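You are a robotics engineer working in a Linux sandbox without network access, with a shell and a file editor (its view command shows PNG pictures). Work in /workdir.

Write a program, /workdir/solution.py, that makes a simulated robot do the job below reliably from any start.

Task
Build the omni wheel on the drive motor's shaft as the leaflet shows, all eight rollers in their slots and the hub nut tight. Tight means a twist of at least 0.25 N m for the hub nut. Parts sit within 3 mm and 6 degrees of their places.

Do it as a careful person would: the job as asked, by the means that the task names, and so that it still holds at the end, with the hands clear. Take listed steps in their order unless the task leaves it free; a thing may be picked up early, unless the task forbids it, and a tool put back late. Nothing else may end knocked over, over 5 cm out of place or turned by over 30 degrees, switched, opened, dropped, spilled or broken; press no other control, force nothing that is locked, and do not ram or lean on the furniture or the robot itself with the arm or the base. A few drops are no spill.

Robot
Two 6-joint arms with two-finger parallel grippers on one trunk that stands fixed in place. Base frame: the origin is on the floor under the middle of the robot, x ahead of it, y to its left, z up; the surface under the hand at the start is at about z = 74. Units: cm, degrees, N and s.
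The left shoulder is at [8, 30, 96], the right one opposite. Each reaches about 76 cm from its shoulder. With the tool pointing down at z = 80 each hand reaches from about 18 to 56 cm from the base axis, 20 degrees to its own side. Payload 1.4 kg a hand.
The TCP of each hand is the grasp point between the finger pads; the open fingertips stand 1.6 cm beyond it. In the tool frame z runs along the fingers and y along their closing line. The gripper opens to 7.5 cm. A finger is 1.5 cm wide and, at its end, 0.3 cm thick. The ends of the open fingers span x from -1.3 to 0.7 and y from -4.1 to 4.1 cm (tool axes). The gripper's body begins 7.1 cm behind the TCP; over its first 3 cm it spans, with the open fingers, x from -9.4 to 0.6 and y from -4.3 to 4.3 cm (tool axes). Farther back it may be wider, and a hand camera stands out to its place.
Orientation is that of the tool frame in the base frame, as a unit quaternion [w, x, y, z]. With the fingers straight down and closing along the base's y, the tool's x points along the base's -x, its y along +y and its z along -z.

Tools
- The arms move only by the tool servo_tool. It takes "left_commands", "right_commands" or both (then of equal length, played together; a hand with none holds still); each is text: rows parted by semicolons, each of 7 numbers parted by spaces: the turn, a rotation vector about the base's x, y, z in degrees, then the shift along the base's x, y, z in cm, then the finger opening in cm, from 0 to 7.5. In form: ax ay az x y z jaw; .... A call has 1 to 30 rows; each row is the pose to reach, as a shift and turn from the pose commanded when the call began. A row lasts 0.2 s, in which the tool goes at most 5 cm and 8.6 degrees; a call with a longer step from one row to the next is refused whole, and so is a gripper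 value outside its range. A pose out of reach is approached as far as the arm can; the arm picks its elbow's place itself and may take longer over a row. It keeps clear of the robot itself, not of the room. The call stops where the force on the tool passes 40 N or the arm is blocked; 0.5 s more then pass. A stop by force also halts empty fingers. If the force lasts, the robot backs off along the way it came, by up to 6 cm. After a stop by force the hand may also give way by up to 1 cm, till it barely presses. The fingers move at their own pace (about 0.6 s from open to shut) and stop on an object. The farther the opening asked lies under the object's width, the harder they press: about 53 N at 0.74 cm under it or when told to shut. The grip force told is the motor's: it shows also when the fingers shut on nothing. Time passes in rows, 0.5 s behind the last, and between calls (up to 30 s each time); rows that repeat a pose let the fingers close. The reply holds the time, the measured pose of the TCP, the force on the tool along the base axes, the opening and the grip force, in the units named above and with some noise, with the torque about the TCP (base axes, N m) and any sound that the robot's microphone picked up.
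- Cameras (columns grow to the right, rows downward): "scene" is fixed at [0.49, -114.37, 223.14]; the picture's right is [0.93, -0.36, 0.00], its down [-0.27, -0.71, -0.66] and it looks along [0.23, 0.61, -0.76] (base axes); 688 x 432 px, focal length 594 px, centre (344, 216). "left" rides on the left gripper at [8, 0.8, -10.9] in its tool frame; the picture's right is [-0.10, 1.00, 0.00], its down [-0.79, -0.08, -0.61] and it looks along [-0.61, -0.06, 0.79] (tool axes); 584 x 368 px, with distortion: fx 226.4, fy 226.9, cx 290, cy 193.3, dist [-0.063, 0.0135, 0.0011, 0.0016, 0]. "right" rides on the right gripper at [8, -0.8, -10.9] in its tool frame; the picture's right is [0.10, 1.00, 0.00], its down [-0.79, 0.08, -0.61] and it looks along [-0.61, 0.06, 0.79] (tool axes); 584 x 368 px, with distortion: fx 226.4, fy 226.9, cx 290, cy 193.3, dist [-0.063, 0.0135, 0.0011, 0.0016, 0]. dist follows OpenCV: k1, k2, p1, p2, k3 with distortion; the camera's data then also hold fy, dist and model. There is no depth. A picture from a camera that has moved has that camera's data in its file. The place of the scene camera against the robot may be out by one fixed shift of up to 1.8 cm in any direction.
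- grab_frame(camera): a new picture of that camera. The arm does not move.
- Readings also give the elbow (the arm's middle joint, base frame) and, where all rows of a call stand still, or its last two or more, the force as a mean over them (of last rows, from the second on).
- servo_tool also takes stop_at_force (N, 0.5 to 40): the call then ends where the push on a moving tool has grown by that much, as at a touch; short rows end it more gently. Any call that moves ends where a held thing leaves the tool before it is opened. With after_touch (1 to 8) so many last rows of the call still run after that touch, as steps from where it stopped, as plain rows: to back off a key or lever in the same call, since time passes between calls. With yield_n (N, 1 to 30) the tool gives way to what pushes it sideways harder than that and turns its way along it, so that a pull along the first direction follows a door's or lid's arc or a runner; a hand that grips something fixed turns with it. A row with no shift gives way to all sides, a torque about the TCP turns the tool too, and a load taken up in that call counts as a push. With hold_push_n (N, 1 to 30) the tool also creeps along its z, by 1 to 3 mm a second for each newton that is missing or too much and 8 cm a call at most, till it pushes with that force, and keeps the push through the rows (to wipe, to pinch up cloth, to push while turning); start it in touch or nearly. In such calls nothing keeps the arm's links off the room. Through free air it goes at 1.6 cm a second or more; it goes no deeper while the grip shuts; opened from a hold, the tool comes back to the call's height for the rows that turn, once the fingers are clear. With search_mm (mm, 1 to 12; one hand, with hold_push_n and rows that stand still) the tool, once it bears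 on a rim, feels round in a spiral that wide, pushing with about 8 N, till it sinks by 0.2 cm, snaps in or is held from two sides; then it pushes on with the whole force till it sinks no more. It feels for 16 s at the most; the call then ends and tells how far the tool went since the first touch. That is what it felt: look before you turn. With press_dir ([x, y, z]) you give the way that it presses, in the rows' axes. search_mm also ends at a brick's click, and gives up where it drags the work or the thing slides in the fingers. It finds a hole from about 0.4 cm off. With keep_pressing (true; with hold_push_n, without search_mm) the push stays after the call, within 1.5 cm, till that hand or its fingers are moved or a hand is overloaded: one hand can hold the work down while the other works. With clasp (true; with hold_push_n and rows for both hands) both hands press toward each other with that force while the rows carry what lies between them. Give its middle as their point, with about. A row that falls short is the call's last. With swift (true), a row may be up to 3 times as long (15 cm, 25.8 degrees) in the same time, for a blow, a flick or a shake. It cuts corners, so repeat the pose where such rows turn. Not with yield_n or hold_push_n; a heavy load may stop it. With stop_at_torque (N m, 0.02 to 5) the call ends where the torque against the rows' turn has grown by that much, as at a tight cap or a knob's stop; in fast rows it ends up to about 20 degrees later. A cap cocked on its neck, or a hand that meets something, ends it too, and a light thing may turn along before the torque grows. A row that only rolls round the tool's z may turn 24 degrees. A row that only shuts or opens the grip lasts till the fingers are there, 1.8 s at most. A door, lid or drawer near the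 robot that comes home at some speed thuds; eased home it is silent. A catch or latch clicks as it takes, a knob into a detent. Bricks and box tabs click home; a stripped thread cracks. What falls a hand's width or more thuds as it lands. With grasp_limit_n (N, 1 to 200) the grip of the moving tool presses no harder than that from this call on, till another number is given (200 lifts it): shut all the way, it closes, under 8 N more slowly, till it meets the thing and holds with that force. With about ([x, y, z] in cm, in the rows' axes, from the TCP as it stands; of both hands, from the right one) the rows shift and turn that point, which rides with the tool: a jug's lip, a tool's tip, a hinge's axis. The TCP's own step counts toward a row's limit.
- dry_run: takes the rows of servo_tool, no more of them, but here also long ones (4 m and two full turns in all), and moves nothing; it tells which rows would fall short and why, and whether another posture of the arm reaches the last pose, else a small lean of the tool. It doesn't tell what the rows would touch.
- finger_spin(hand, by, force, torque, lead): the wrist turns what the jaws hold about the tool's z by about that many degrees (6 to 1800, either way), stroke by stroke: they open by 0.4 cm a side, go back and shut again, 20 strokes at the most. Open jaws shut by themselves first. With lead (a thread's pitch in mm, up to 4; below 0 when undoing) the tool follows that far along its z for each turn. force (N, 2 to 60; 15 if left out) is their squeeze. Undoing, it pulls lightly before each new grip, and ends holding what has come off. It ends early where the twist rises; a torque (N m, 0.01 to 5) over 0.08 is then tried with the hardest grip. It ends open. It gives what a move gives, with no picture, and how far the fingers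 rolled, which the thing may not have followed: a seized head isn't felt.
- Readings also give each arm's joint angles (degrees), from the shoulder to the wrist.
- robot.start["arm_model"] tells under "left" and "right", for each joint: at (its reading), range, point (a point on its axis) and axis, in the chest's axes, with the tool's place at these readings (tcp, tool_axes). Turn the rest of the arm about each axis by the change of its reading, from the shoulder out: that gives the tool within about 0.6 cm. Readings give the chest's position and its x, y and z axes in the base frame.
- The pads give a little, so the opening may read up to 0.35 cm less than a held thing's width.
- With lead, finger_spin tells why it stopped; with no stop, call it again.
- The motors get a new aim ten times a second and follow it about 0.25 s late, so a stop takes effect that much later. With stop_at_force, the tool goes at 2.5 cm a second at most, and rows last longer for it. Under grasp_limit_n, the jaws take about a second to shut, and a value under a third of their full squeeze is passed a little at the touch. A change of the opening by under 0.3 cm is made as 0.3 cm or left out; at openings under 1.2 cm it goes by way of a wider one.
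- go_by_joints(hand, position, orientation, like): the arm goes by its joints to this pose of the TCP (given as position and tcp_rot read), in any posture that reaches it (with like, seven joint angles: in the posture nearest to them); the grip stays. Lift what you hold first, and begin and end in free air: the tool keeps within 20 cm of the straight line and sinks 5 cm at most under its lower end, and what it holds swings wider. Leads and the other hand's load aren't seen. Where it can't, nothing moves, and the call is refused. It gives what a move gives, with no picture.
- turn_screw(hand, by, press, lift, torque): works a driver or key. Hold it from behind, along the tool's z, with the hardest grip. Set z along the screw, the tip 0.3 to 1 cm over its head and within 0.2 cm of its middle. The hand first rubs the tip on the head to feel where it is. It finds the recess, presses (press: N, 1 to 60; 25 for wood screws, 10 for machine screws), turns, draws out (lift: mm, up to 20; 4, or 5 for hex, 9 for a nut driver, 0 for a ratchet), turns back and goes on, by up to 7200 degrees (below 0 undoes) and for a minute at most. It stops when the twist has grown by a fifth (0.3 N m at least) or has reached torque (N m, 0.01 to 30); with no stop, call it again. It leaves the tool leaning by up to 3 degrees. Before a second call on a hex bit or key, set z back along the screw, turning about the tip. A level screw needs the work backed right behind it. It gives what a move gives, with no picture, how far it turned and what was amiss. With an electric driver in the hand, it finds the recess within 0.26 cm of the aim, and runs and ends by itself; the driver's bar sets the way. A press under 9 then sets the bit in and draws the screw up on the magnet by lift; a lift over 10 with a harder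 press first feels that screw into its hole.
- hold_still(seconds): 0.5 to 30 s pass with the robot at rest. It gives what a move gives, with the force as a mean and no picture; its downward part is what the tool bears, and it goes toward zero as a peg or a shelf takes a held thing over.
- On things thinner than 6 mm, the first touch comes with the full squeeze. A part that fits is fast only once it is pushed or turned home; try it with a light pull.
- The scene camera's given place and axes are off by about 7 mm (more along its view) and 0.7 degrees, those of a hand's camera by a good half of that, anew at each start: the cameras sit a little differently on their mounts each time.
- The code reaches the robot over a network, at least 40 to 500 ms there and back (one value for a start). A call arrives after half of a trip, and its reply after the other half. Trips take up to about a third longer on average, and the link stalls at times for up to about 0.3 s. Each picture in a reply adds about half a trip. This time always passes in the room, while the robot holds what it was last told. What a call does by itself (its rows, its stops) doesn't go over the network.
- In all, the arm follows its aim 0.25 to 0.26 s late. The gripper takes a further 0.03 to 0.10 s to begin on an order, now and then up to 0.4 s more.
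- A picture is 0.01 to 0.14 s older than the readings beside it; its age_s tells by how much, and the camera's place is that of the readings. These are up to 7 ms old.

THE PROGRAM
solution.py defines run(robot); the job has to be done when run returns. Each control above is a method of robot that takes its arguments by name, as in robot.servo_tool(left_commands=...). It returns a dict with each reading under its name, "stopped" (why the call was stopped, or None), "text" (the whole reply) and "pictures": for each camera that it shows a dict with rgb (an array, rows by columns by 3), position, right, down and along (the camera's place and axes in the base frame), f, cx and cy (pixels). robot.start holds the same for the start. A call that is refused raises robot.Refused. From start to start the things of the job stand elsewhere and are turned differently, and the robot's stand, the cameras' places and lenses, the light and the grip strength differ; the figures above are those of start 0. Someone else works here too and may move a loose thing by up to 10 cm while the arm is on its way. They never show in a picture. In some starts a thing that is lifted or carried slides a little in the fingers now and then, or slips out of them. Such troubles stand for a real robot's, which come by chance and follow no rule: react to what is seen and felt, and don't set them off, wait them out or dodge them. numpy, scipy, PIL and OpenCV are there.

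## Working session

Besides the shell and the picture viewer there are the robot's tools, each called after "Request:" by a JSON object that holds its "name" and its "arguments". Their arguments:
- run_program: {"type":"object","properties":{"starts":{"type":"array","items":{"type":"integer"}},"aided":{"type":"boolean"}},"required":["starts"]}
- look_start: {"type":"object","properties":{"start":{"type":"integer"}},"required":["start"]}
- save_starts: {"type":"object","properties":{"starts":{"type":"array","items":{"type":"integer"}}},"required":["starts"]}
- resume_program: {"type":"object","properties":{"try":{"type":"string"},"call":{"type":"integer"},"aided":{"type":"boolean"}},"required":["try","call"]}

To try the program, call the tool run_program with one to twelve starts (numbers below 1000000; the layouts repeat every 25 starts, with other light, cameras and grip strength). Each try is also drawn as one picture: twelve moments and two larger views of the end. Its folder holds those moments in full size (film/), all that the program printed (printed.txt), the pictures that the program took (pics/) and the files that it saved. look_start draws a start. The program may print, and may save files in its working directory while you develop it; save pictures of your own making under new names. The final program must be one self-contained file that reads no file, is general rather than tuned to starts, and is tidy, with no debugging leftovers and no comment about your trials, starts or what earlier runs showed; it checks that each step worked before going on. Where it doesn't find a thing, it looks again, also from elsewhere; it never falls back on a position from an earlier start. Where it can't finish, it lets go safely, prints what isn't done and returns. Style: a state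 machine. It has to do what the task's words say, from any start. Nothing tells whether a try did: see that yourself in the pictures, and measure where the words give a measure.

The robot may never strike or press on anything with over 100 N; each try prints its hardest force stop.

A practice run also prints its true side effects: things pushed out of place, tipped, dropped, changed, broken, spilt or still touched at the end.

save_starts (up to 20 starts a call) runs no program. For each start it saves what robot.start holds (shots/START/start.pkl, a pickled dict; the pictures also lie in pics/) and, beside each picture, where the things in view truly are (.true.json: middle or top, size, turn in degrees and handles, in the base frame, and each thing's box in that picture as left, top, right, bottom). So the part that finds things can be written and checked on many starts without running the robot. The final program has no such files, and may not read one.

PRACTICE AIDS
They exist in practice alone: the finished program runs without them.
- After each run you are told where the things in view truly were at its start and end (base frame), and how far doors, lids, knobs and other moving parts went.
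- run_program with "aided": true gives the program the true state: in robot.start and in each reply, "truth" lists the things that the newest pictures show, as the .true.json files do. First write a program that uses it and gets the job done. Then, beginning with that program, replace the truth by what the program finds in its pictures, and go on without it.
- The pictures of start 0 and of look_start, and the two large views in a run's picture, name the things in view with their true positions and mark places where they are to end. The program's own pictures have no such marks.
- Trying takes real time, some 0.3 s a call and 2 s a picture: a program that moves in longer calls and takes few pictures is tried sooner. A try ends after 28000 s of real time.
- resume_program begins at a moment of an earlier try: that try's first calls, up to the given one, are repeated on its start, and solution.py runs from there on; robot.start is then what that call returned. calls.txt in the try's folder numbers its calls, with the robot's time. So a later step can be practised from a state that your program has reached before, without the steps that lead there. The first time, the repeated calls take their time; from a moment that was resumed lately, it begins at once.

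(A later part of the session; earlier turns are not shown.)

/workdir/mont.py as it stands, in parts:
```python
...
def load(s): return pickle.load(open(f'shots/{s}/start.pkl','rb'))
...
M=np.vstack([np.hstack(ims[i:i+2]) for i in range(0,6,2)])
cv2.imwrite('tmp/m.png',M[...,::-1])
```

Request:
{"name": "run_program", "arguments": {"starts": [3], "aided": true}}

```text
start 3: the program ran to its end; ended at 37 s after 34 calls; force stops 0; side effects: none; picture: runs/004_start3/film.png
truly, at the start (base frame, cm): slotted wheel half middle [59.5, 25.5, 75.4], turned -84.0 degrees; wheel cover middle [55.4, -4.0, 74.9], turned -160.0 degrees; roller middle [48.5, 45.0, 76.1], turned -89.0 degrees; roller middle [53.1, 45.0, 76.1], turned -89.0 degrees; roller middle [57.7, 45.1, 76.1], turned -89.0 degrees; roller middle [62.3, 45.2, 76.1], turned -89.0 degrees; roller middle [39.1, -20.3, 76.1], turned -89.0 degrees; roller middle [43.7, -20.2, 76.1], turned -89.0 degrees; roller middle [48.3, -20.1, 76.1], turned -89.0 degrees; roller middle [52.9, -20.0, 76.1], turned -89.0 degrees; hub nut middle [35.7, 0.3, 74.9], turned -150.0 degrees; roller cradle middle [46.0, -20.1, 75.1], turned -89.0 degrees; roller cradle middle [55.5, 45.1, 75.1], turned -89.0 degrees
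truly, at the end (base frame, cm): slotted wheel half middle [59.5, 25.5, 75.4], turned -84.0 degrees; wheel cover middle [55.4, -4.0, 74.9], turned -160.0 degrees; roller middle [48.5, 45.0, 76.1], turned -89.0 degrees; roller middle [53.1, 45.0, 76.1], turned -89.0 degrees; roller middle [57.7, 45.1, 76.1], turned -89.0 degrees; roller middle [62.3, 45.2, 76.1], turned -89.0 degrees; roller middle [39.1, -20.3, 76.1], turned -89.0 degrees; roller middle [43.7, -20.2, 76.1], turned -89.0 degrees; roller middle [48.3, -20.1, 76.1], turned -89.0 degrees; roller middle [52.9, -20.0, 76.1], turned -89.0 degrees; hub nut middle [35.7, 0.3, 74.9], turned -150.0 degrees; roller cradle middle [46.0, -20.1, 75.1], turned -89.0 degrees; roller cradle middle [55.5, 45.1, 75.1], turned -89.0 degrees
0, 89.8, 85.1, 90.2, -45.4]
left_elbow: [9.0, 33.12, 122.31]
right_position: [35.23, -39.94, 93.96]
right_tcp_rot: [-0.008, 0.011, 1.0, 0.002]
right_wrist_force: [-0.1, -0.4, 0.1]
right_torque: [0.0, 0.01, -0.06]
right_width: 7.5
right_gripper_force: 0.0
right_joint angles: [-16.6, 18.7, 0.0, 92.1, 70.1, 90.0, -15.4]
right_elbow: [16.01, -33.0, 121.0]
right joints allow a turn about the tool's z of: [140.0, -100.0]
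chest position: [0.0, -0.01, 95.99]
chest axes: [[1.0, 0.0, 0.0], [0.0, 1.0, 0.0], [0.0, 0.0, 1.0]]
move left [59.09 25.92 84.31] err [-5.72  4.12  3.32] [-0.46 -2.41 -0.57] None [] 4.4 [-3.6, -0.7, -0.3]
move left [62.55 25.69 79.71] err [-9.72  4.29  8.34] [ -0.53 -26.15  -0.24] None [] 5.7 [-0.7, -0.5, 0.7]
move left [60.91 24.44 81.34] err [-8.11  5.48  6.47] [ -4.65 -10.19  44.43] None [] 7.0 [-2.7, -0.4, -0.4]
move left [55.09 45.52 84.31] err [ -1.78 -12.77   2.39] [-0.23 -1.15 -0.23] None [] 8.5 [-2.6, -0.2, 0.4]
move left [58.55 45.29 79.71] err [ -5.41 -12.43   6.77] [ -0.33 -25.69  -0.4 ] None [] 9.7 [0.4, 0.1, -0.5]
move left [56.43 46.6  81.34] err [ -3.27 -13.62   5.15] [  4.42 -10.12 -50.17] None [] 11.0 [-0.6, -0.4, 0.3]
move left [45 25 95] err [ 0.39  0.44 -1.28] [-0.11  0.69 -0.34] None [] 12.9 [1.7, -0.3, 1.2]
move left [49.56 11.54 90.31] err [-1.45  4.17  1.67] [-0.54 -1.07  7.37] None [] 14.2 [-3.0, 0.0, -1.5]
move left [49.04 11.48 86.72] err [-1.69  0.68 -1.76] [2.15 5.59 0.42] None [] 16.1 [1.9, -0.8, -0.6]
move left [51.69  9.13 86.95] err [-0.59  1.05  1.23] [-15.48 -21.26  14.75] None [] 18.2 [-1.9, 0.3, 0.0]
move left [45 25 95] err [ 0.01  0.19 -1.48] [ 0.8   1.37 -2.06] None [] 20.7 [2.9, -0.1, -0.2]
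move left [67.51 16.99 94.36] err [-12.58   4.7    0.67] [ 1.15 15.82  5.47] None [] 22.0 [-1.5, 0.3, 0.5]
move left [35 35 95] err [ 0.02 -0.62 -0.5 ] [-0.23  1.83  0.57] None [] 24.3 [1.6, -0.4, 0.5]
move right [54.99 -4.42 83.31] err [-4.12 -7.68  4.37] [ 1.26 -3.09  1.15] None [] 26.9 [-0.7, 0.4, 1.4]
move right [58.33 -3.14 78.71] err [-7.81 -9.06  8.58] [  5.68 -26.61 -19.01] None [] 28.2 [-0.1, -0.5, 0.3]
move right [ 35 -10  95] err [ 0.13 -0.27 -1.21] [-0.69  1.49  0.69] None [] 30.3 [1.2, 1.2, 0.2]
move right [36.2   0.32 81.48] err [-0.65 -0.24  0.72] [-0.16  0.43 -2.8 ] None [] 32.2 [-2.3, -1.0, 0.5]
move right [38.16  2.11 78.71] err [-0.8  -0.54  1.92] [  9.71 -12.58  -0.23] None [] 33.9 [-1.8, -2.1, 0.3]
move right [ 35 -30  95] err [-0.08 -0.4  -1.06] [-0.23  1.83 -0.46] None [] 36.8 [1.1, -1.7, -1.3]
```

```bash
cd /workdir; ls runs/004_start3 runs/004_start3/pics | head -70; head -5 runs/004_start3/calls.txt; cat > sheet.py <<'E'
import sys,cv2,numpy as np
def sheet(ims,out='tmp/m.png',cols=3,scale=1,labels=None):
    o=[]
    for i,im in enumerate(ims):
        im=cv2.resize(np.ascontiguousarray(im),None,fx=scale,fy=scale,interpolation=cv2.INTER_CUBIC if scale>1 else cv2.INTER_AREA)
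        cv2.putText(im,str(labels[i]) if labels else str(i),(4,18),0,0.6,(255,0,255),2); o.append(im)
    H=max(i.shape[0] for i in o);W=max(i.shape[1] for i in o)
    o=[np.pad(i,((0,H-i.shape[0]),(0,W-i.shape[1]),(0,0))) for i in o]
    while len(o)%cols:o.append(np.zeros_like(o[0]))
    M=np.vstack([np.hstack(o[i:i+cols]) for i in range(0,len(o),cols)])
    cv2.imwrite(out,M[...,::-1])
E
python3 - <<'E'
import pickle,sys
sys.path.insert(0,'/workdir')
from sheet import *
L=pickle.load(open('/workdir/runs/004_start3/log.pkl','rb'))
print(L[0][2].keys(), L[0][2]['text'])
sheet([L[i][2]['pictures'][L[i][1]]['rgb'] for i in (0,3,6,7,8,9,10,12,13)],'/workdir/tmp/m.png')
E
```

```text
runs/004_start3:
calls.txt
film
film.png
log.pkl
pics
printed.txt
solution.py

runs/004_start3/pics:
000_left.json
000_left.png
000_right.json
000_right.png
000_scene.json
000_scene.png
003_left.json
003_left.png
006_left.json
006_left.png
008_left.json
008_left.png
010_left.json
010_left.png
012_left.json
012_left.png
015_left.json
015_left.png
018_left.json
018_left.png
021_left.json
021_left.png
023_left.json
023_left.png
027_left.json
027_left.png
030_right.json
030_right.png
033_right.json
033_right.png
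037_right.json
037_right.png
039_right.json
039_right.png
1 1.4 s servo_tool
2 4.4 s servo_tool
3 4.6 s grab_frame
4 5.7 s servo_tool
5 5.9 s grab_frame
dict_keys(['stopped', 'text', 'taken', 'truth', 'pictures']) taken
```

View /workdir/tmp/m.png

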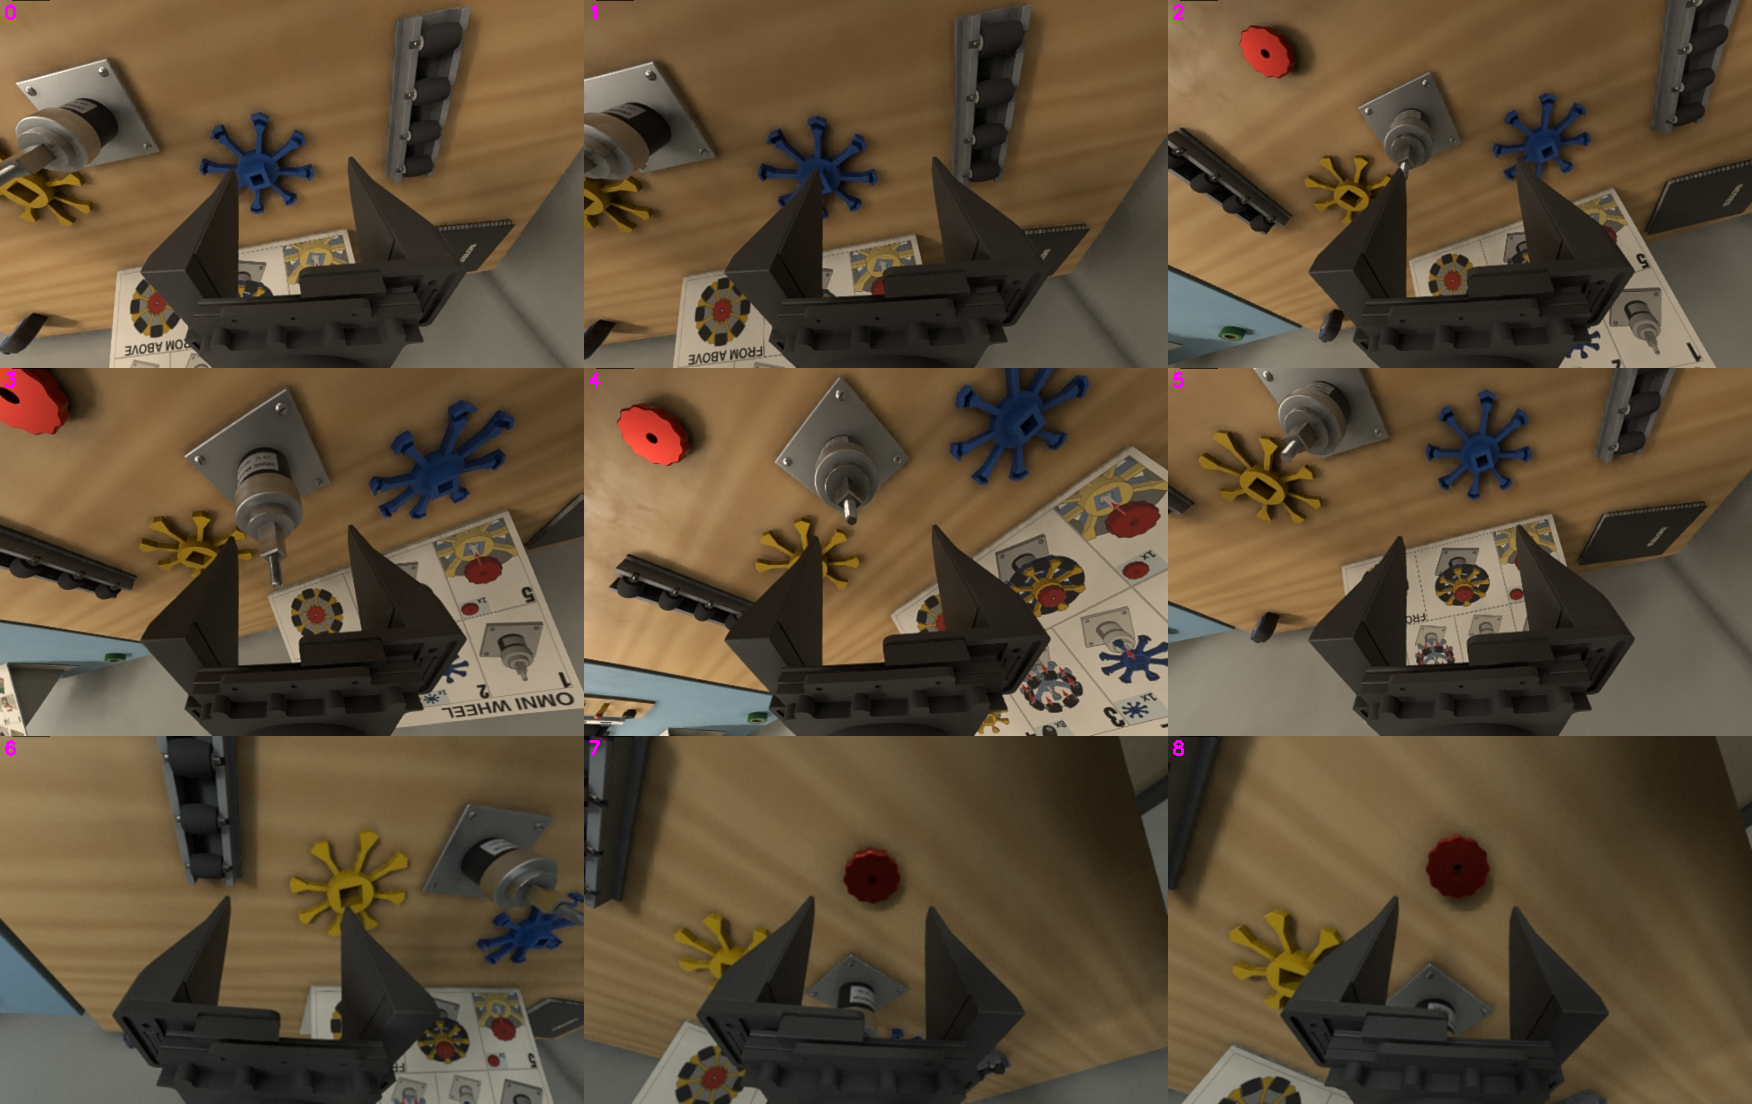

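```bash
cd /workdir; cat > kin.py <<'E'
import numpy as np
from scipy.spatial.transform import Rotation as Rot
def q2R(q): return Rot.from_quat([q[1],q[2],q[3],q[0]]).as_matrix()
def rot(axis,deg):
    a=np.asarray(axis,float); return Rot.from_rotvec(a/np.linalg.norm(a)*np.radians(deg)).as_matrix()
def Rz(a): return rot([0,0,1],a)
def Ry(a): return rot([0,1,0],a)
def Rx(a): return rot([1,0,0],a)
DOWN=np.diag([-1.,1,-1])
class Kin:
    def __init__(s,start,h):
        m=start['arm_model'][h]; s.idx=[0,1,3,4,5,6]
        C=np.array(start['chest axes']).T; c=np.array(start['chest position'])
        s.q0=np.array(m['at'])[s.idx]; s.rng=np.array(m['range'])[s.idx]
        s.P=np.array(m['point'])[s.idx]@C.T+c; A=np.array(m['axis'])[s.idx]@C.T; s.A=A/np.linalg.norm(A,axis=1)[:,None]
        s.tcp=C@np.array(m['tcp'])+c; s.R0=Rot.from_matrix(C@np.array(m['tool_axes']).T).as_matrix()
    def fk(s,q):
        R=np.eye(3);t=np.zeros(3);P=[];A=[]
        for i in range(6):
            P.append(R@s.P[i]+t);A.append(R@s.A[i])
            Ri=rot(s.A[i],q[i]-s.q0[i]); t=t+R@(s.P[i]-Ri@s.P[i]); R=R@Ri
        return R@s.tcp+t,R@s.R0,np.array(P),np.array(A)
E
python3 - <<'E'
import pickle,sys
sys.path.insert(0,'/workdir')
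from kin import *
np.set_printoptions(precision=3,suppress=True)
L=pickle.load(open('/workdir/runs/004_start3/log.pkl','rb'))
st=pickle.load(open('/workdir/shots/3/start.pkl','rb'))
K={h:Kin(st,h) for h in('left','right')}
for tag,h,r,last in L:
    q=np.array(last[h+'_joint angles'])[[0,1,3,4,5,6]]
    p,R,_,_=K[h].fk(q)
    pic=r['pictures'][h]
    Rt=q2R(last[h+'_tcp_rot']);pt=np.array(last[h+'_position'])
    print(h,q,p-pt,Rot.from_matrix(R@Rt.T).as_rotvec(degrees=True),Rt.T@(pic['position']-pt),Rt.T@pic['along'])
for s in (0,3,7):
  st=pickle.load(open(f'/workdir/shots/{s}/start.pkl','rb'))
  for h in ('left','right'):
    p,R,P,A=Kin(st,h).fk([0,0,90,90,90,0]); print(h,p,R.ravel(),'\n',np.hstack([P,A]))
E
```

```text
left [-0.1 65.5 27.1 85.  89.6 -0.7] [ 0.013 -0.022 -0.006] [ 0.078  0.005 -0.03 ] [  8.313   0.616 -11.234] [-0.59  -0.055  0.805]
left [-0.1 65.5 26.3 87.  89.6 -0.3] [-0.023  0.006 -0.004] [ 0.063 -0.053  0.145] [  8.018   0.655 -10.888] [-0.612 -0.057  0.789]
left [ 0.  65.8 26.3 87.  89.6 -0.4] [-0.036 -0.008  0.002] [-0.052  0.018  0.059] [  8.013   0.69  -10.894] [-0.611 -0.059  0.79 ]
left [-3.1 69.2 22.2 87.6 89.7 -3.4] [-0.039 -0.019 -0.042] [-0.011  0.132 -0.07 ] [  7.997   0.734 -10.905] [-0.61  -0.059  0.79 ]
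left [-3.2 69.1 23.  87.3 89.7 -3.7] [ 0.006 -0.03  -0.052] [-0.032  0.073 -0.039] [  7.966   0.722 -10.909] [-0.611 -0.059  0.79 ]
left [-3.4 69.1 22.9 87.3 89.7 -3.7] [ 0.009  0.017 -0.026] [-0.026 -0.027  0.046] [  7.975   0.698 -10.869] [-0.61  -0.058  0.79 ]
left [18.2 55.  37.5 86.4 89.9  5.5] [-0.024 -0.023 -0.034] [ 0.033  0.088 -0.067] [  8.061   0.683 -11.191] [-0.607 -0.059  0.793]
left [23.5 36.1 86.7 38.3 91.3  3.6] [-0.012 -0.025 -0.034] [-0.038  0.094 -0.078] [  7.348   0.703 -10.57 ] [-0.645 -0.059  0.762]
left [25.2 68.4 19.8 85.3 91.8 -9.4] [-0.003 -0.032 -0.043] [-0.036 -0.027 -0.02 ] [  8.011   0.731 -11.077] [-0.608 -0.06   0.792]
left [ 9.3 60.3 19.4 86.1 90.3  5. ] [-0.015 -0.002 -0.051] [-0.091  0.004  0.002] [  8.166   0.735 -11.026] [-0.602 -0.059  0.796]
right [20.  68.8 20.4 87.4 89.7 18.8] [-0.011  0.018 -0.023] [ 0.149 -0.006  0.065] [  8.219  -0.891 -10.672] [-0.597  0.053  0.801]
right [20.  68.7 21.5 87.5 90.  19.2] [ 0.017 -0.061  0.033] [-0.031 -0.097 -0.005] [  8.058  -0.874 -10.891] [-0.61   0.061  0.79 ]
right [44.7 50.4 68.6 61.4 89.9  7.5] [-0.019 -0.021 -0.007] [-0.069 -0.074  0.002] [  8.032  -0.919 -10.842] [-0.614  0.067  0.787]
right [44.6 74.4 28.  86.7 89.8  4.9] [ 0.03  -0.02   0.033] [ 0.045 -0.001  0.047] [  8.184  -0.883 -11.054] [-0.604  0.061  0.795]
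left [ 28.111  30.006 104.363] [-1.  0. -0.  0.  1.  0.  0.  0. -1.] 
 [[  6.012  30.008  91.9     0.      0.     -1.   ]
 [  8.012  30.002  95.99    0.      1.      0.   ]
 [  8.017  30.007 122.393   0.      1.     -0.   ]
 [ 32.516  29.994 128.389   0.      1.     -0.   ]
 [ 36.466  30.003 120.983   1.     -0.     -0.   ]
 [ 32.511  29.996 117.459   0.     -0.      1.   ]]
right [ 28.09  -29.997 104.361] [-1.  0.  0.  0.  1.  0. -0.  0. -1.] 
 [[  5.988 -29.992  91.9     0.      0.      1.   ]
 [  7.99  -29.987  95.99    0.      1.      0.   ]
 [  7.984 -29.994 122.385   0.      1.      0.   ]
 [ 32.485 -29.999 128.392   0.      1.      0.   ]
 [ 36.433 -30.    120.993  -1.      0.     -0.   ]
 [ 32.491 -30.    117.461   0.      0.     -1.   ]]
left [ 28.102  29.997 104.354] [-1. -0. -0. -0.  1.  0.  0.  0. -1.] 
 [[  6.     29.99   91.9     0.      0.     -1.   ]
 [  8.001  29.992  95.99   -0.      1.      0.   ]
 [  7.999  29.99  122.389  -0.      1.      0.   ]
 [ 32.505  29.986 128.386  -0.      1.      0.   ]
 [ 36.45   29.992 120.988   1.      0.     -0.   ]
 [ 32.497  29.991 117.456   0.     -0.      1.   ]]
right [ 28.095 -30.014 104.365] [-1.  0. -0.  0.  1.  0.  0.  0. -1.] 
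 [[  6.    -30.01   91.9     0.      0.      1.   ]
 [  8.    -30.01   95.99   -0.      1.      0.   ]
 [  7.999 -30.011 122.389  -0.      1.      0.   ]
 [ 32.505 -30.003 128.39   -0.      1.      0.   ]
 [ 36.446 -30.013 120.995  -1.     -0.      0.   ]
 [ 32.501 -30.006 117.46   -0.      0.     -1.   ]]
left [ 28.105  29.975 104.367] [-1.  0. -0.  0.  1.  0.  0.  0. -1.] 
 [[  6.002  29.988  91.91    0.      0.     -1.   ]
 [  7.999  29.987  96.      0.      1.      0.   ]
 [  7.999  29.986 122.403   0.      1.      0.   ]
 [ 32.504  29.978 128.396   0.      1.     -0.   ]
 [ 36.457  29.979 121.006   1.     -0.     -0.   ]
 [ 32.507  29.979 117.476   0.     -0.      1.   ]]
right [ 28.072 -30.024 104.372] [-1.     0.001 -0.     0.001  1.    -0.     0.    -0.    -1.   ] 
 [[  5.978 -30.012  91.91    0.      0.      1.   ]
 [  7.981 -30.011  96.      0.      1.      0.   ]
 [  7.974 -30.01  122.4     0.      1.     -0.   ]
 [ 32.477 -30.023 128.397   0.      1.     -0.   ]
 [ 36.425 -30.021 120.997  -1.      0.      0.   ]
 [ 32.479 -30.023 117.466  -0.     -0.     -1.   ]]
```

```bash
cd /workdir; cat > ortho.py <<'E'
import pickle,cv2,numpy as np,json
from sheet import sheet
def proj(p,X):
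    d=X-p['position']; z=d@p['along']; z=np.where(z>1e-3,z,np.nan); x=d@p['right']/z; y=d@p['down']/z
    if 'dist' in p:
        k1,k2,p1,p2,_=p['dist']; r2=x*x+y*y; g=1+k1*r2+k2*r2*r2
        x,y=x*g+2*p1*x*y+p2*(r2+2*x*x),y*g+p1*(r2+2*y*y)+2*p2*x*y
    return np.stack([p['f']*x+p['cx'],p.get('fy',p['f'])*y+p['cy']],-1)
def ortho(p,z=74.5,res=0.3):
    xs=np.arange(90,10,-res);ys=np.arange(65,-60,-res)
    X=np.stack([*np.meshgrid(xs,ys,indexing='ij'),np.full((len(xs),len(ys)),z)],-1)
    uv=np.nan_to_num(proj(p,X),nan=-10).astype(np.float32)
    return cv2.remap(p['rgb'],uv[...,0],uv[...,1],cv2.INTER_LINEAR)
if __name__=='__main__':
    ims=[]
    for s in range(25):
        d=pickle.load(open(f'shots/{s}/start.pkl','rb'))
        im=ortho(d['pictures']['scene'],res=0.35); im=cv2.convertScaleAbs(im,alpha=1.3)
        for x in (40,50,60):
            for y in (-10,0,10,20): cv2.circle(im,(int((65-y)/.35),int((90-x)/.35)),1,(0,255,0) if (x,y)!=(50,0) else (255,0,0),-1)
        ims.append(im)
    sheet(ims,cols=5)
E
python3 ortho.py
```

```text
(no output)
```

View /workdir/tmp/m.png

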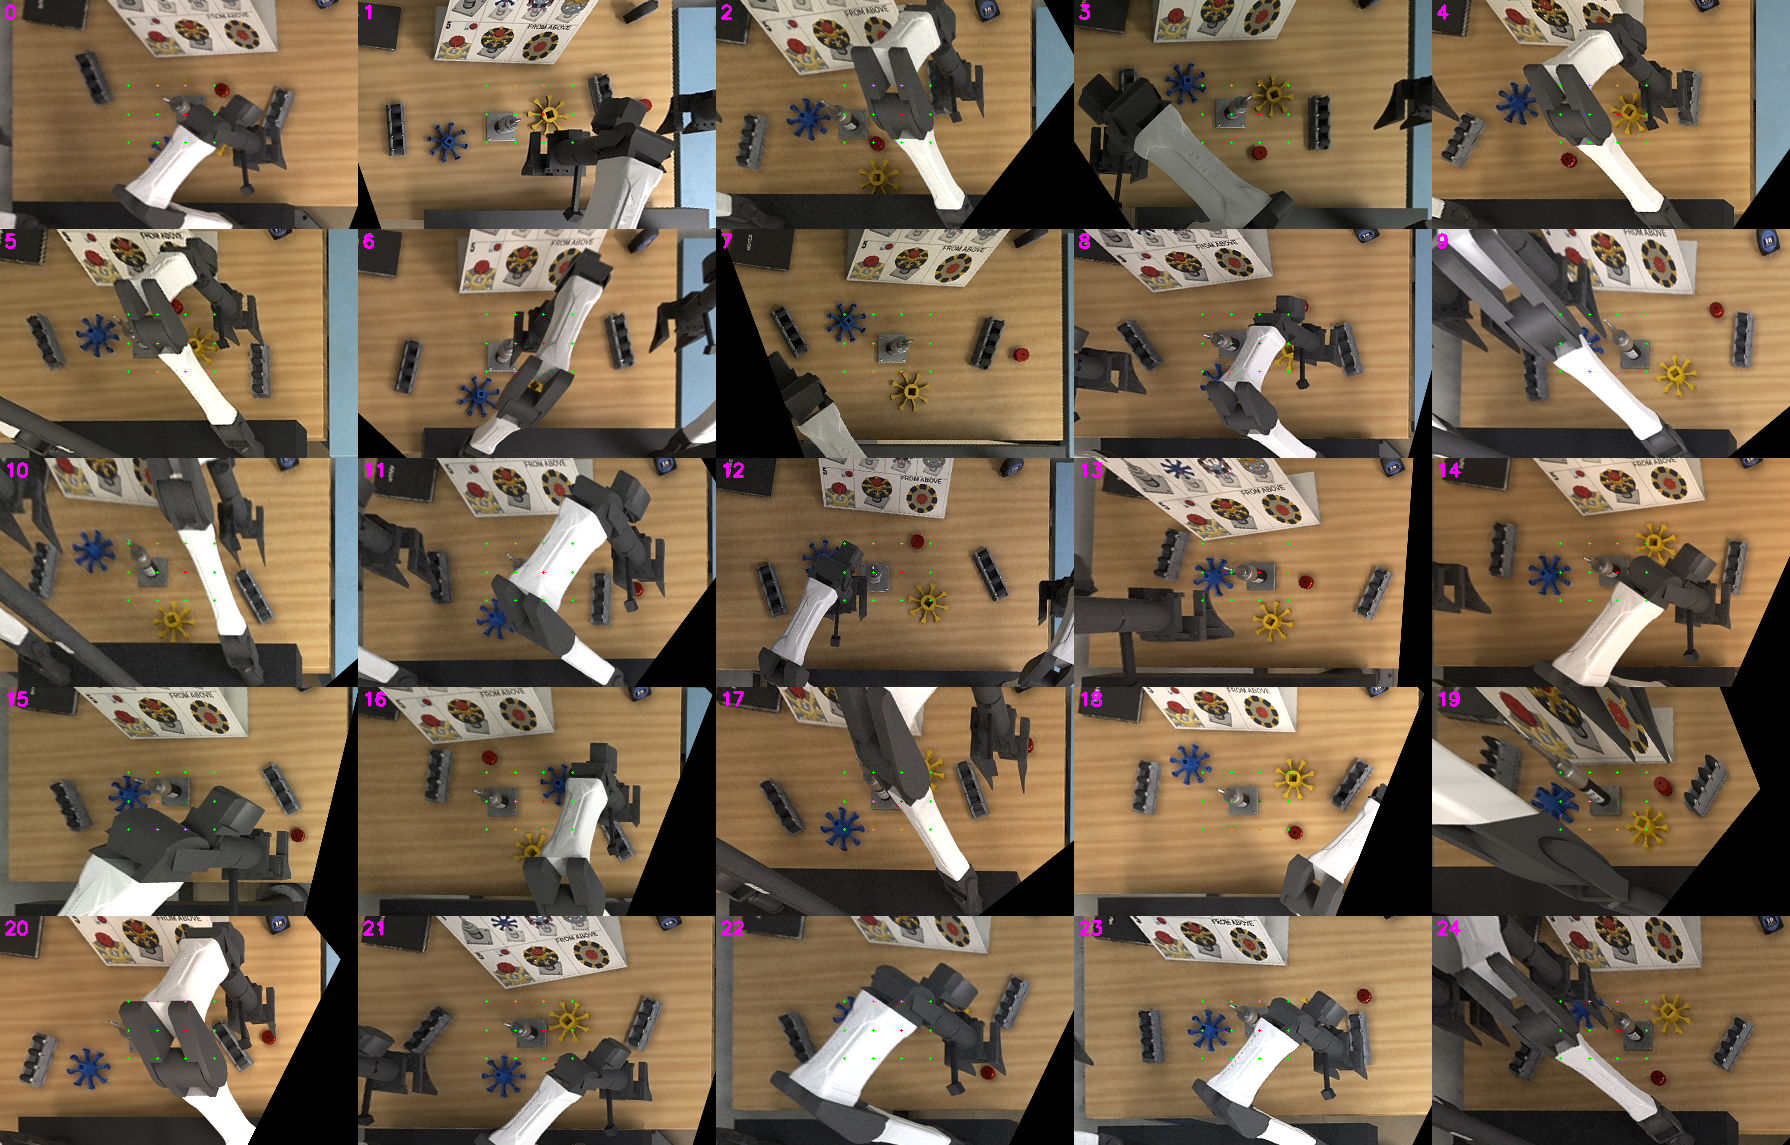

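```bash
cd /workdir; cat > kin.py <<'E'
import numpy as np
from scipy.spatial.transform import Rotation as Rot
def q2R(q): return Rot.from_quat([q[1],q[2],q[3],q[0]]).as_matrix()
def rv2R(v): return Rot.from_rotvec(v,degrees=True).as_matrix()
def R2rv(R): return Rot.from_matrix(R).as_rotvec(degrees=True)
def Rz(a): return rv2R([0,0,a])
def Ry(a): return rv2R([0,a,0])
def Rx(a): return rv2R([a,0,0])
DOWN=np.diag([-1.,1,-1])
class Kin:
    # canonical joints: azimuth, shoulder, elbow, wrist pitch, wrist side, roll
    def __init__(s,h):
        s.base=np.array([6.,30. if h=='left' else -30.,96.]); s.sg=-1 if h=='left' else 1
        s.L1=26.4; s.L2=np.hypot(24.5,6.0); s.bend=np.degrees(np.arctan2(6,24.5)); s.L3=7.4; s.O=np.array([-4.4,0,-16.63])
    def from_read(s,j): return np.array([s.sg*j[0],j[1],j[3],j[4],-s.sg*(j[5]-90),-s.sg*j[6]])
    def fk(s,q):
        a=np.radians(q); b=a[1]+a[2]-np.radians(s.bend); c=a[1]+a[2]+a[3]
        r=2+s.L1*np.sin(a[1])+s.L2*np.sin(b)+s.L3*np.sin(c); z=s.L1*np.cos(a[1])+s.L2*np.cos(b)+s.L3*np.cos(c)
        R=Rz(q[0])@Ry(q[1]+q[2]+q[3]-180)@Rx(q[4])@Rz(q[5])@DOWN
        return s.base+np.array([r*np.cos(a[0]),r*np.sin(a[0]),z])-R@s.O,R
    def ik(s,p,R):
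        O=np.asarray(p)+R@s.O-s.base; az=np.arctan2(O[1],O[0])
        M=Rz(-np.degrees(az))@R@DOWN
        pit=np.arctan2(M[0,2],M[2,2]); side=np.arcsin(-M[1,2]); roll=np.arctan2(M[1,0],M[1,1])
        r=np.hypot(O[0],O[1])-2+s.L3*np.sin(pit); z=O[2]+s.L3*np.cos(pit)
        c=(r*r+z*z-s.L1**2-s.L2**2)/(2*s.L1*s.L2)
        if abs(c)>1: return None
        e=np.arccos(c); sh=np.arctan2(r,z)-np.arctan2(s.L2*np.sin(e),s.L1+s.L2*np.cos(e))
        q=np.degrees([az,sh,e,0,side,roll]); q[2]+=s.bend; q[3]=180+np.degrees(pit)-q[1]-q[2]
        return q
    def ok(s,q): return q is not None and q[2]>30 and q[2]<165 and abs(q[3])<85 and abs(q[4])<80 and abs(q[5])<114
class B:
    def __init__(s,robot):
        s.r=robot; s.last=robot.start; s.log=[]; s.K={h:Kin(h) for h in('left','right')}; s.jaw={'left':7.5,'right':7.5}
    def pose(s,h): return np.array(s.last[h+'_position']),q2R(s.last[h+'_tcp_rot'])
    def rows(s,h,rows,**kw):
        s.last=s.r.servo_tool(**{h+'_commands':';'.join(' '.join('%.3f'%v for v in r) for r in rows)},**kw); return s.last
    def move(s,h,p,R,jaw=None,joint=True,wait=3,step=4,v=True,**kw):
        if jaw is not None: s.jaw[h]=jaw
        p=np.array(p,float);K=s.K[h]
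        p0,R0=s.pose(h); q0=K.ik(p0,R0); q1=K.ik(p,R)
        if not K.ok(q1): print('UNREACHABLE',h,p,q1); return False
        for n in range(1,100):
            if joint: P=[K.fk(q0+(q1-q0)*k/n) for k in range(n+1)]
            else: P=[(p0+(p-p0)*k/n,rv2R(R2rv(R@R0.T)*k/n)@R0) for k in range(n+1)]
            if all(np.linalg.norm(a[0]-b[0])<step and np.linalg.norm(R2rv(a[1]@b[1].T))<7.5 for a,b in zip(P,P[1:])): break
        P+= [P[-1]]*wait
        while len(P)>1:
            c=P[:21]; s.rows(h,[[*R2rv(a[1]@c[0][1].T),*(a[0]-c[0][0]),s.jaw[h]] for a in c[1:]],**kw); P=P[20:]
            if s.last['stopped']: break
        p1,R1=s.pose(h)
        if v: print('move',h,np.round(p,2),'err',np.round(p1-p,2),np.round(R2rv(R1@R.T),2),s.last['stopped'],s.last['time'],s.last[h+'_wrist_force'])
        return True
    def pic(s,h,tag):
        r=s.r.grab_frame(camera=h)
        s.log.append((tag,h,r,s.last))
E
python3 - <<'E'
import pickle,sys
sys.path.insert(0,'/workdir')
from kin import *
np.set_printoptions(precision=3,suppress=True)
L=pickle.load(open('/workdir/runs/004_start3/log.pkl','rb'))
for tag,h,r,last in L[6:]:
    K=Kin(h);q=K.from_read(last[h+'_joint angles'])
    p,R=K.fk(q);Rt=q2R(last[h+'_tcp_rot']);pt=np.array(last[h+'_position'])
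    print(q,K.ik(pt,Rt),p-pt,R2rv(R@Rt.T))
E
cat > solution.py <<'E'
import sys,pickle
sys.path.insert(0,'/workdir')
from kin import *
def run(robot):
    b=B(robot)
    def look(h,tgt,yaw,pitch,dist,tag,up=0.45):
        R=Rz(yaw)@Ry(-pitch)@DOWN
        cam=np.array([8,0.8 if h=='left' else -0.8,-10.9]); al=np.array([-0.61,-0.06 if h=='left' else 0.06,0.79]); dn=np.array([-0.79,0,-0.61])
        v=al-up*dn; v/=np.linalg.norm(v)
        p=np.array(tgt)-R@(cam+v*dist)
        if b.move(h,p,R): b.pic(h,tag)
    # start 6: blue (30.8,22.7) cover (34.2,4.1) nut (49.6,-7.4) cradle (41,47.2) motor (46,14)
    b.move('right',[35,-30,97],DOWN)
    b.move('left',[30,28,95],DOWN)
    for yaw,pitch,d in [(60,0,14),(60,20,11.5),(90,30,10.5),(30,30,10.5),(40,40,9)]:
        look('left',[30.8,22.7,76],yaw,pitch,d,'blue',0.55)
    b.move('left',[35,35,92],DOWN)
    for yaw,pitch,d in [(0,0,14),(0,30,10),(60,30,10),(80,15,11),(80,42,8.5)]:
        look('left',[41,47.2,76],yaw,pitch,d,'cradle',0.55)
    b.move('left',[35,30,97],DOWN)
    # small steps
    p,R=b.pose('left')
    for ax in range(3):
        for sg in (1,-1,-1,1):
            out=[]
            for k in range(5):
                d=[0,0,0,0,0,0,7.5]; d[3+ax]=0.15*sg
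                b.rows('left',[d]*3); out.append(np.round(b.pose('left')[0]-p,2).tolist())
            print(ax,sg,out,b.last['left_wrist_force'])
    b.move('left',[40,15,97],DOWN)
    for yaw,pitch,d in [(-20,0,17),(0,25,14),(-60,25,14),(-20,45,11),(30,45,11)]:
        look('left',[46,14,85],yaw,pitch,d,'motor',0.55)
    b.move('left',[35,35,99],DOWN)
    b.move('right',[35,-10,95],DOWN)
    for yaw,pitch,d in [(110,0,14),(110,20,11),(120,35,9.5)]:
        look('right',[34.2,4.1,75],yaw,pitch,d,'cover',0.55)
    b.move('right',[40,-10,95],DOWN)
    for yaw,pitch,d in [(0,20,11),(10,42,8)]:
        look('right',[49.6,-7.4,75],yaw,pitch,d,'nut',0.55)
    b.move('right',[35,-30,95],DOWN)
    pickle.dump(b.log,open('log.pkl','wb'))
E
python3 - <<'E'
import pickle,numpy as np,sys
sys.path.insert(0,'/workdir')
from ortho import *
d=pickle.load(open('/workdir/shots/6/start.pkl','rb'))
im=ortho(d['pictures']['scene'],res=0.1)
for x in range(30,70,5):
  for y in range(-10,30,5): cv2.circle(im,(int((65-y)/.1),int((90-x)/.1)),2,(0,255,0) if (x,y)!=(45,15) else (255,0,0),-1)
cv2.imwrite('/workdir/tmp/m.png',im[250:700,300:800,::-1])
E
```

```text
[-18.2  55.   37.5  86.4  -0.1   5.5] [-18.16   54.928  37.572  86.308  -0.101   5.532] [-0.028 -0.02  -0.021] [ 0.03   0.087 -0.071]
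[-23.5  36.1  86.7  38.3   1.3   3.6] [-23.496  36.041  86.769  38.222   1.395   3.651] [-0.016 -0.022 -0.016] [-0.04   0.093 -0.083]
[-25.2  68.4  19.8  85.3   1.8  -9.4] [-25.175  68.927  18.67   85.946   1.822  -9.403] [-0.01  -0.027 -0.031] [-0.038 -0.029 -0.024]
[-9.3 60.3 19.4 86.1  0.3  5. ] [-9.329 61.383 17.13  87.3    0.397  5.007] [-0.02   0.    -0.039] [-0.093  0.003 -0.002]
[ 20.   68.8  20.4  87.4   0.3 -18.8] [ 20.006  69.243  19.464  87.957   0.159 -18.865] [-0.003  0.032 -0.019] [ 0.151 -0.014  0.067]
[ 20.   68.7  21.5  87.5  -0.  -19.2] [ 20.038  69.023  20.955  87.811   0.062 -19.237] [ 0.024 -0.047  0.037] [-0.03  -0.105 -0.003]
[44.7 50.4 68.6 61.4  0.1 -7.5] [44.654 50.449 68.515 61.448  0.201 -7.457] [-0.015 -0.004 -0.   ] [-0.064 -0.08   0.004]
[44.6 74.4 28.  86.7  0.2 -4.9] [44.631 74.36  28.174 86.606  0.182 -4.984] [ 0.031 -0.004  0.036] [ 0.05  -0.006  0.049]
```

View /workdir/tmp/m.png

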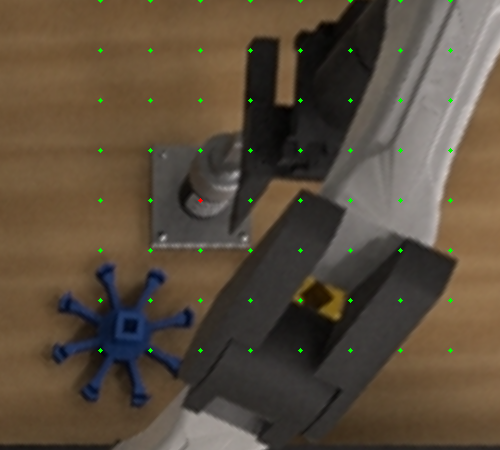

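```bash
cd /workdir; sed -i 's/\[46,14,85\]/[45.3,14.8,85.3]/; s/p=np.array(tgt)-R@(cam+v\*dist)/p=np.array(tgt)-R@(cam+v*dist)+[0,0,1.0]/' solution.py
```

```text
(no output)
```

Request:
{"name": "run_program", "arguments": {"starts": [6], "aided": true}}

```text
start 6: the program ran to its end; ended at 146 s after 107 calls; force stops 0; side effects: none; picture: runs/005_start6/film.png
truly, at the start (base frame, cm): slotted wheel half middle [30.8, 22.7, 75.4], turned -97.0 degrees; wheel cover middle [34.2, 4.1, 74.9], turned -54.0 degrees; roller middle [34.2, 48.7, 76.1], turned -103.0 degrees; roller middle [38.7, 47.7, 76.1], turned -103.0 degrees; roller middle [43.2, 46.7, 76.1], turned -103.0 degrees; roller middle [47.6, 45.7, 76.1], turned -103.0 degrees; roller middle [42.9, -27.2, 76.1], turned -77.0 degrees; roller middle [47.4, -26.2, 76.1], turned -77.0 degrees; roller middle [51.9, -25.2, 76.1], turned -77.0 degrees; roller middle [56.4, -24.2, 76.1], turned -77.0 degrees; hub nut middle [49.6, -7.4, 74.9], turned -131.0 degrees; roller cradle middle [49.7, -25.7, 75.1], turned -77.0 degrees; roller cradle middle [41.0, 47.2, 75.1], turned -103.0 degrees; parts board middle [39.7, -71.0, 74.8], turned -90.0 degrees; tape measure middle [83.0, -32.0, 77.3], turned -65.0 degrees
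truly, at the end (base frame, cm): slotted wheel half middle [30.8, 22.7, 75.4], turned -97.0 degrees; wheel cover middle [33.4, 5.0, 74.9], turned -51.0 degrees; roller middle [34.2, 48.9, 76.1], turned -99.0 degrees; roller middle [38.8, 48.1, 76.1], turned -99.0 degrees; roller middle [43.3, 47.3, 76.1], turned -99.0 degrees; roller middle [47.9, 46.7, 76.1], turned -99.0 degrees; roller middle [42.9, -27.2, 76.1], turned -77.0 degrees; roller middle [47.4, -26.2, 76.1], turned -77.0 degrees; roller middle [51.9, -25.2, 76.1], turned -77.0 degrees; roller middle [56.4, -24.2, 76.1], turned -77.0 degrees; hub nut middle [49.6, -7.4, 74.9], turned -131.0 degrees; roller cradle middle [49.7, -25.7, 75.1], turned -77.0 degrees; roller cradle middle [41.1, 47.7, 75.1], turned -99.0 degrees
.21, -0.07, 0.78], [-0.2, -0.05, 0.79], [-0.18, 0.08, 0.78], [-0.18, 0.24, 0.81], [-0.22, 0.38, 0.81]] [-0.3, -1.2, -1.0]
1 -1 [[-0.21, 0.36, 0.82], [-0.18, 0.28, 0.79], [-0.17, 0.23, 0.8], [-0.14, 0.15, 0.84], [-0.14, 0.02, 0.84]] [-1.5, 0.5, -0.4]
1 -1 [[-0.12, -0.1, 0.83], [-0.13, -0.24, 0.84], [-0.12, -0.36, 0.86], [-0.12, -0.54, 0.84], [-0.11, -0.74, 0.86]] [-1.3, 1.3, -0.5]
1 1 [[-0.11, -0.69, 0.87], [-0.08, -0.62, 0.87], [-0.06, -0.57, 0.87], [-0.07, -0.53, 0.86], [-0.07, -0.3, 0.88]] [-1.0, -0.5, -0.6]
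2 1 [[-0.08, -0.3, 0.89], [-0.08, -0.31, 0.9], [-0.01, -0.28, 1.16], [0.0, -0.28, 1.36], [-0.03, -0.26, 1.52]] [-1.4, 0.3, -1.6]
2 -1 [[0.0, -0.27, 1.52], [0.01, -0.26, 1.52], [0.02, -0.26, 1.51], [0.05, -0.26, 1.47], [0.18, -0.25, 1.39]] [0.8, 0.2, 1.1]
2 -1 [[0.2, -0.23, 1.27], [0.1, -0.25, 0.99], [0.09, -0.26, 0.82], [0.18, -0.25, 0.78], [0.16, -0.24, 0.66]] [0.6, 0.5, -0.2]
2 1 [[0.15, -0.24, 0.65], [0.14, -0.23, 0.65], [0.12, -0.23, 0.66], [0.1, -0.27, 0.66], [-0.08, -0.27, 0.72]] [-1.2, 0.4, -0.4]
move left [40. 15. 97.] err [ 0.06 -0.15  0.69] [-0.8  -0.57 -1.03] None 109.2 [-2.5, 0.7, -0.3]
UNREACHABLE left [50.3919517  13.0469305  92.17376886] None
move left [49.37 14.74 91.41] err [ 0.09 -0.34 -0.56] [-0.42  1.46  0.85] None 111.2 [1.3, -0.7, 1.1]
move left [47.28 11.25 91.41] err [ 0.46  0.69 -0.79] [ 0.   -0.36  1.  ] None 114.4 [1.8, -1.0, 0.3]
move left [49.45 13.06 90.73] err [-0.44 -0.17  0.01] [ 0.43  0.82 -1.46] None 117.1 [1.6, -0.2, -0.3]
move left [49.3  16.85 90.73] err [-0.1  -0.1   0.84] [ 0.37 -1.45 -0.28] None 120.0 [-1.4, 1.3, -1.0]
move left [35. 35. 99.] err [-0.04  0.03 -0.73] [1.6  1.15 0.34] None 123.2 [0.3, 0.2, -0.4]
move right [ 35. -10.  95.] err [-0.46 -0.14  0.45] [ 0.57 -0.34  0.57] None 125.6 [-1.5, -0.6, -0.5]
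move right [32.14  9.57 78.91] err [-0.02  0.28  0.51] [ 0.63 -0.3  -1.61] None 129.8 [-1.5, -0.2, 0.0]
move right [31.96  9.61 78.11] err [ 0.39 -0.53 -0.51] [-2.55 -0.6  -0.42] None 131.7 [0.8, 0.9, 4.1]
move right [30.82  9.35 78.5 ] err [ 0.2   0.38 -0.57] [ 0.97  0.1  -0.05] None 133.6 [1.1, 1.3, -0.9]
move right [ 40. -10.  95.] err [-0.46  0.12 -1.03] [0.   0.92 1.83] None 138.4 [-0.3, 0.7, -1.1]
move right [55.54 -7.18 78.11] err [-0.13  0.01  1.67] [ 1.08 -1.2  -0.86] None 141.0 [-1.9, -0.9, -0.1]
move right [56.47 -5.8  78.3 ] err [ 0.38 -0.17 -0.3 ] [ 0.21 -0.35 -0.22] None 143.1 [1.4, 0.7, 0.3]
move right [ 35. -30.  95.] err [ 0.37 -0.04 -0.14] [-0.92 -0.69  0.11] None 146.4 [1.3, 0.0, 0.5]
```

```bash
cd /workdir; head -28 runs/005_start6/printed.txt | cut -c1-200; python3 - <<'E'
import pickle,sys
sys.path.insert(0,'/workdir')
from sheet import *
L=pickle.load(open('/workdir/runs/005_start6/log.pkl','rb'))
print([(i,l[0]) for i,l in enumerate(L)])
sheet([L[i][2]['pictures'][L[i][1]]['rgb'][:220,130:450] for i in range(len(L))],'/workdir/tmp/m.png',cols=5)
E
```

```text
move right [ 35. -30.  97.] err [-0.05 -0.1  -0.68] [-0.46  1.03  0.92] None 1.8 [-0.3, 0.3, -0.6]
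move left [30. 28. 95.] err [0.23 0.21 0.18] [ 0.57 -0.23  0.46] None 3.8 [1.2, -0.8, -0.2]
move left [33.78 27.73 79.91] err [-0.13 -0.15  0.27] [ 0.05 -0.77 -1.02] None 6.6 [0.1, 0.5, 0.9]
move left [33.82 27.54 79.55] err [-0.25 -0.15 -0.73] [-1.35  1.41  0.13] None 8.5 [1.3, -0.6, -0.2]
move left [31.05 28.5  79.72] err [-0.32  0.14 -0.23] [0.33 0.29 0.16] None 11.0 [0.2, 0.3, 0.0]
move left [35.95 25.38 79.72] err [0.25 0.39 0.12] [ 0.22 -0.15  1.16] None 14.1 [1.7, -0.5, -0.7]
move left [35.89 26.54 79.7 ] err [-0.1  -0.43 -0.03] [-0.63  0.41 -1.52] None 16.1 [0.5, -1.5, -0.7]
move left [35. 35. 92.] err [0.05 0.05 0.64] [ 0.34 -1.95  1.26] None 19.2 [-1.0, 0.4, 0.3]
move left [46.85 47.14 79.91] err [0.25 0.01 0.21] [-0.11  0.46 -0.11] None 21.6 [-2.6, -1.6, 0.4]
move left [47.11 46.93 79.34] err [-0.26 -0.13 -1.25] [-0.58  1.87 -0.04] None 23.9 [1.8, 1.0, 0.2]
move left [44.29 52.36 79.34] err [ 0.36 -0.22  0.  ] [ 0.88 -0.18 -1.58] None 27.1 [0.7, 0.8, -1.4]
move left [42.28 53.17 78.59] err [-0.14  0.37  1.29] [ 1.88 -0.14  0.51] None 29.2 [-1.7, -1.5, 1.1]
move left [42.5  53.69 79.61] err [-0.21 -0.24 -1.37] [-2.55  1.57  0.17] None 31.3 [1.7, -0.1, 0.0]
move left [35. 30. 97.] err [0.14 0.48 0.03] [-0.11 -0.57  1.95] None 35.2 [0.1, 0.5, -1.3]
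0 1 [[0.12, 0.0, 0.11], [0.24, -0.02, 0.29], [0.44, -0.01, 0.61], [0.56, -0.02, 0.7], [0.69, -0.03, 0.85]] [-1.8, 0.5, -1.1]
0 -1 [[0.7, -0.03, 0.86], [0.7, -0.04, 0.86], [0.7, -0.02, 0.86], [0.69, -0.02, 0.86], [0.59, -0.02, 0.77]] [1.6, 0.1, 0.0]
0 -1 [[0.3, -0.03, 0.56], [0.11, -0.03, 0.57], [0.05, -0.03, 0.59], [-0.15, -0.05, 0.66], [-0.35, -0.06, 0.69]] [2.3, 0.3, 0.7]
0 1 [[-0.35, -0.06, 0.68], [-0.35, -0.06, 0.68], [-0.34, -0.08, 0.68], [-0.33, -0.09, 0.68], [-0.31, -0.09, 0.69]] [-1.0, 0.5, -1.0]
1 1 [[-0.21, -0.07, 0.78], [-0.2, -0.05, 0.79], [-0.18, 0.08, 0.78], [-0.18, 0.24, 0.81], [-0.22, 0.38, 0.81]] [-0.3, -1.2, -1.0]
1 -1 [[-0.21, 0.36, 0.82], [-0.18, 0.28, 0.79], [-0.17, 0.23, 0.8], [-0.14, 0.15, 0.84], [-0.14, 0.02, 0.84]] [-1.5, 0.5, -0.4]
1 -1 [[-0.12, -0.1, 0.83], [-0.13, -0.24, 0.84], [-0.12, -0.36, 0.86], [-0.12, -0.54, 0.84], [-0.11, -0.74, 0.86]] [-1.3, 1.3, -0.5]
1 1 [[-0.11, -0.69, 0.87], [-0.08, -0.62, 0.87], [-0.06, -0.57, 0.87], [-0.07, -0.53, 0.86], [-0.07, -0.3, 0.88]] [-1.0, -0.5, -0.6]
2 1 [[-0.08, -0.3, 0.89], [-0.08, -0.31, 0.9], [-0.01, -0.28, 1.16], [0.0, -0.28, 1.36], [-0.03, -0.26, 1.52]] [-1.4, 0.3, -1.6]
2 -1 [[0.0, -0.27, 1.52], [0.01, -0.26, 1.52], [0.02, -0.26, 1.51], [0.05, -0.26, 1.47], [0.18, -0.25, 1.39]] [0.8, 0.2, 1.1]
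2 -1 [[0.2, -0.23, 1.27], [0.1, -0.25, 0.99], [0.09, -0.26, 0.82], [0.18, -0.25, 0.78], [0.16, -0.24, 0.66]] [0.6, 0.5, -0.2]
2 1 [[0.15, -0.24, 0.65], [0.14, -0.23, 0.65], [0.12, -0.23, 0.66], [0.1, -0.27, 0.66], [-0.08, -0.27, 0.72]] [-1.2, 0.4, -0.4]
move left [40. 15. 97.] err [ 0.06 -0.15  0.69] [-0.8  -0.57 -1.03] None 109.2 [-2.5, 0.7, -0.3]
UNREACHABLE left [50.3919517  13.0469305  92.17376886] None
[(0, 'blue'), (1, 'blue'), (2, 'blue'), (3, 'blue'), (4, 'blue'), (5, 'cradle'), (6, 'cradle'), (7, 'cradle'), (8, 'cradle'), (9, 'cradle'), (10, 'motor'), (11, 'motor'), (12, 'motor'), (13, 'motor'), (14, 'cover'), (15, 'cover'), (16, 'cover'), (17, 'nut'), (18, 'nut')]
```

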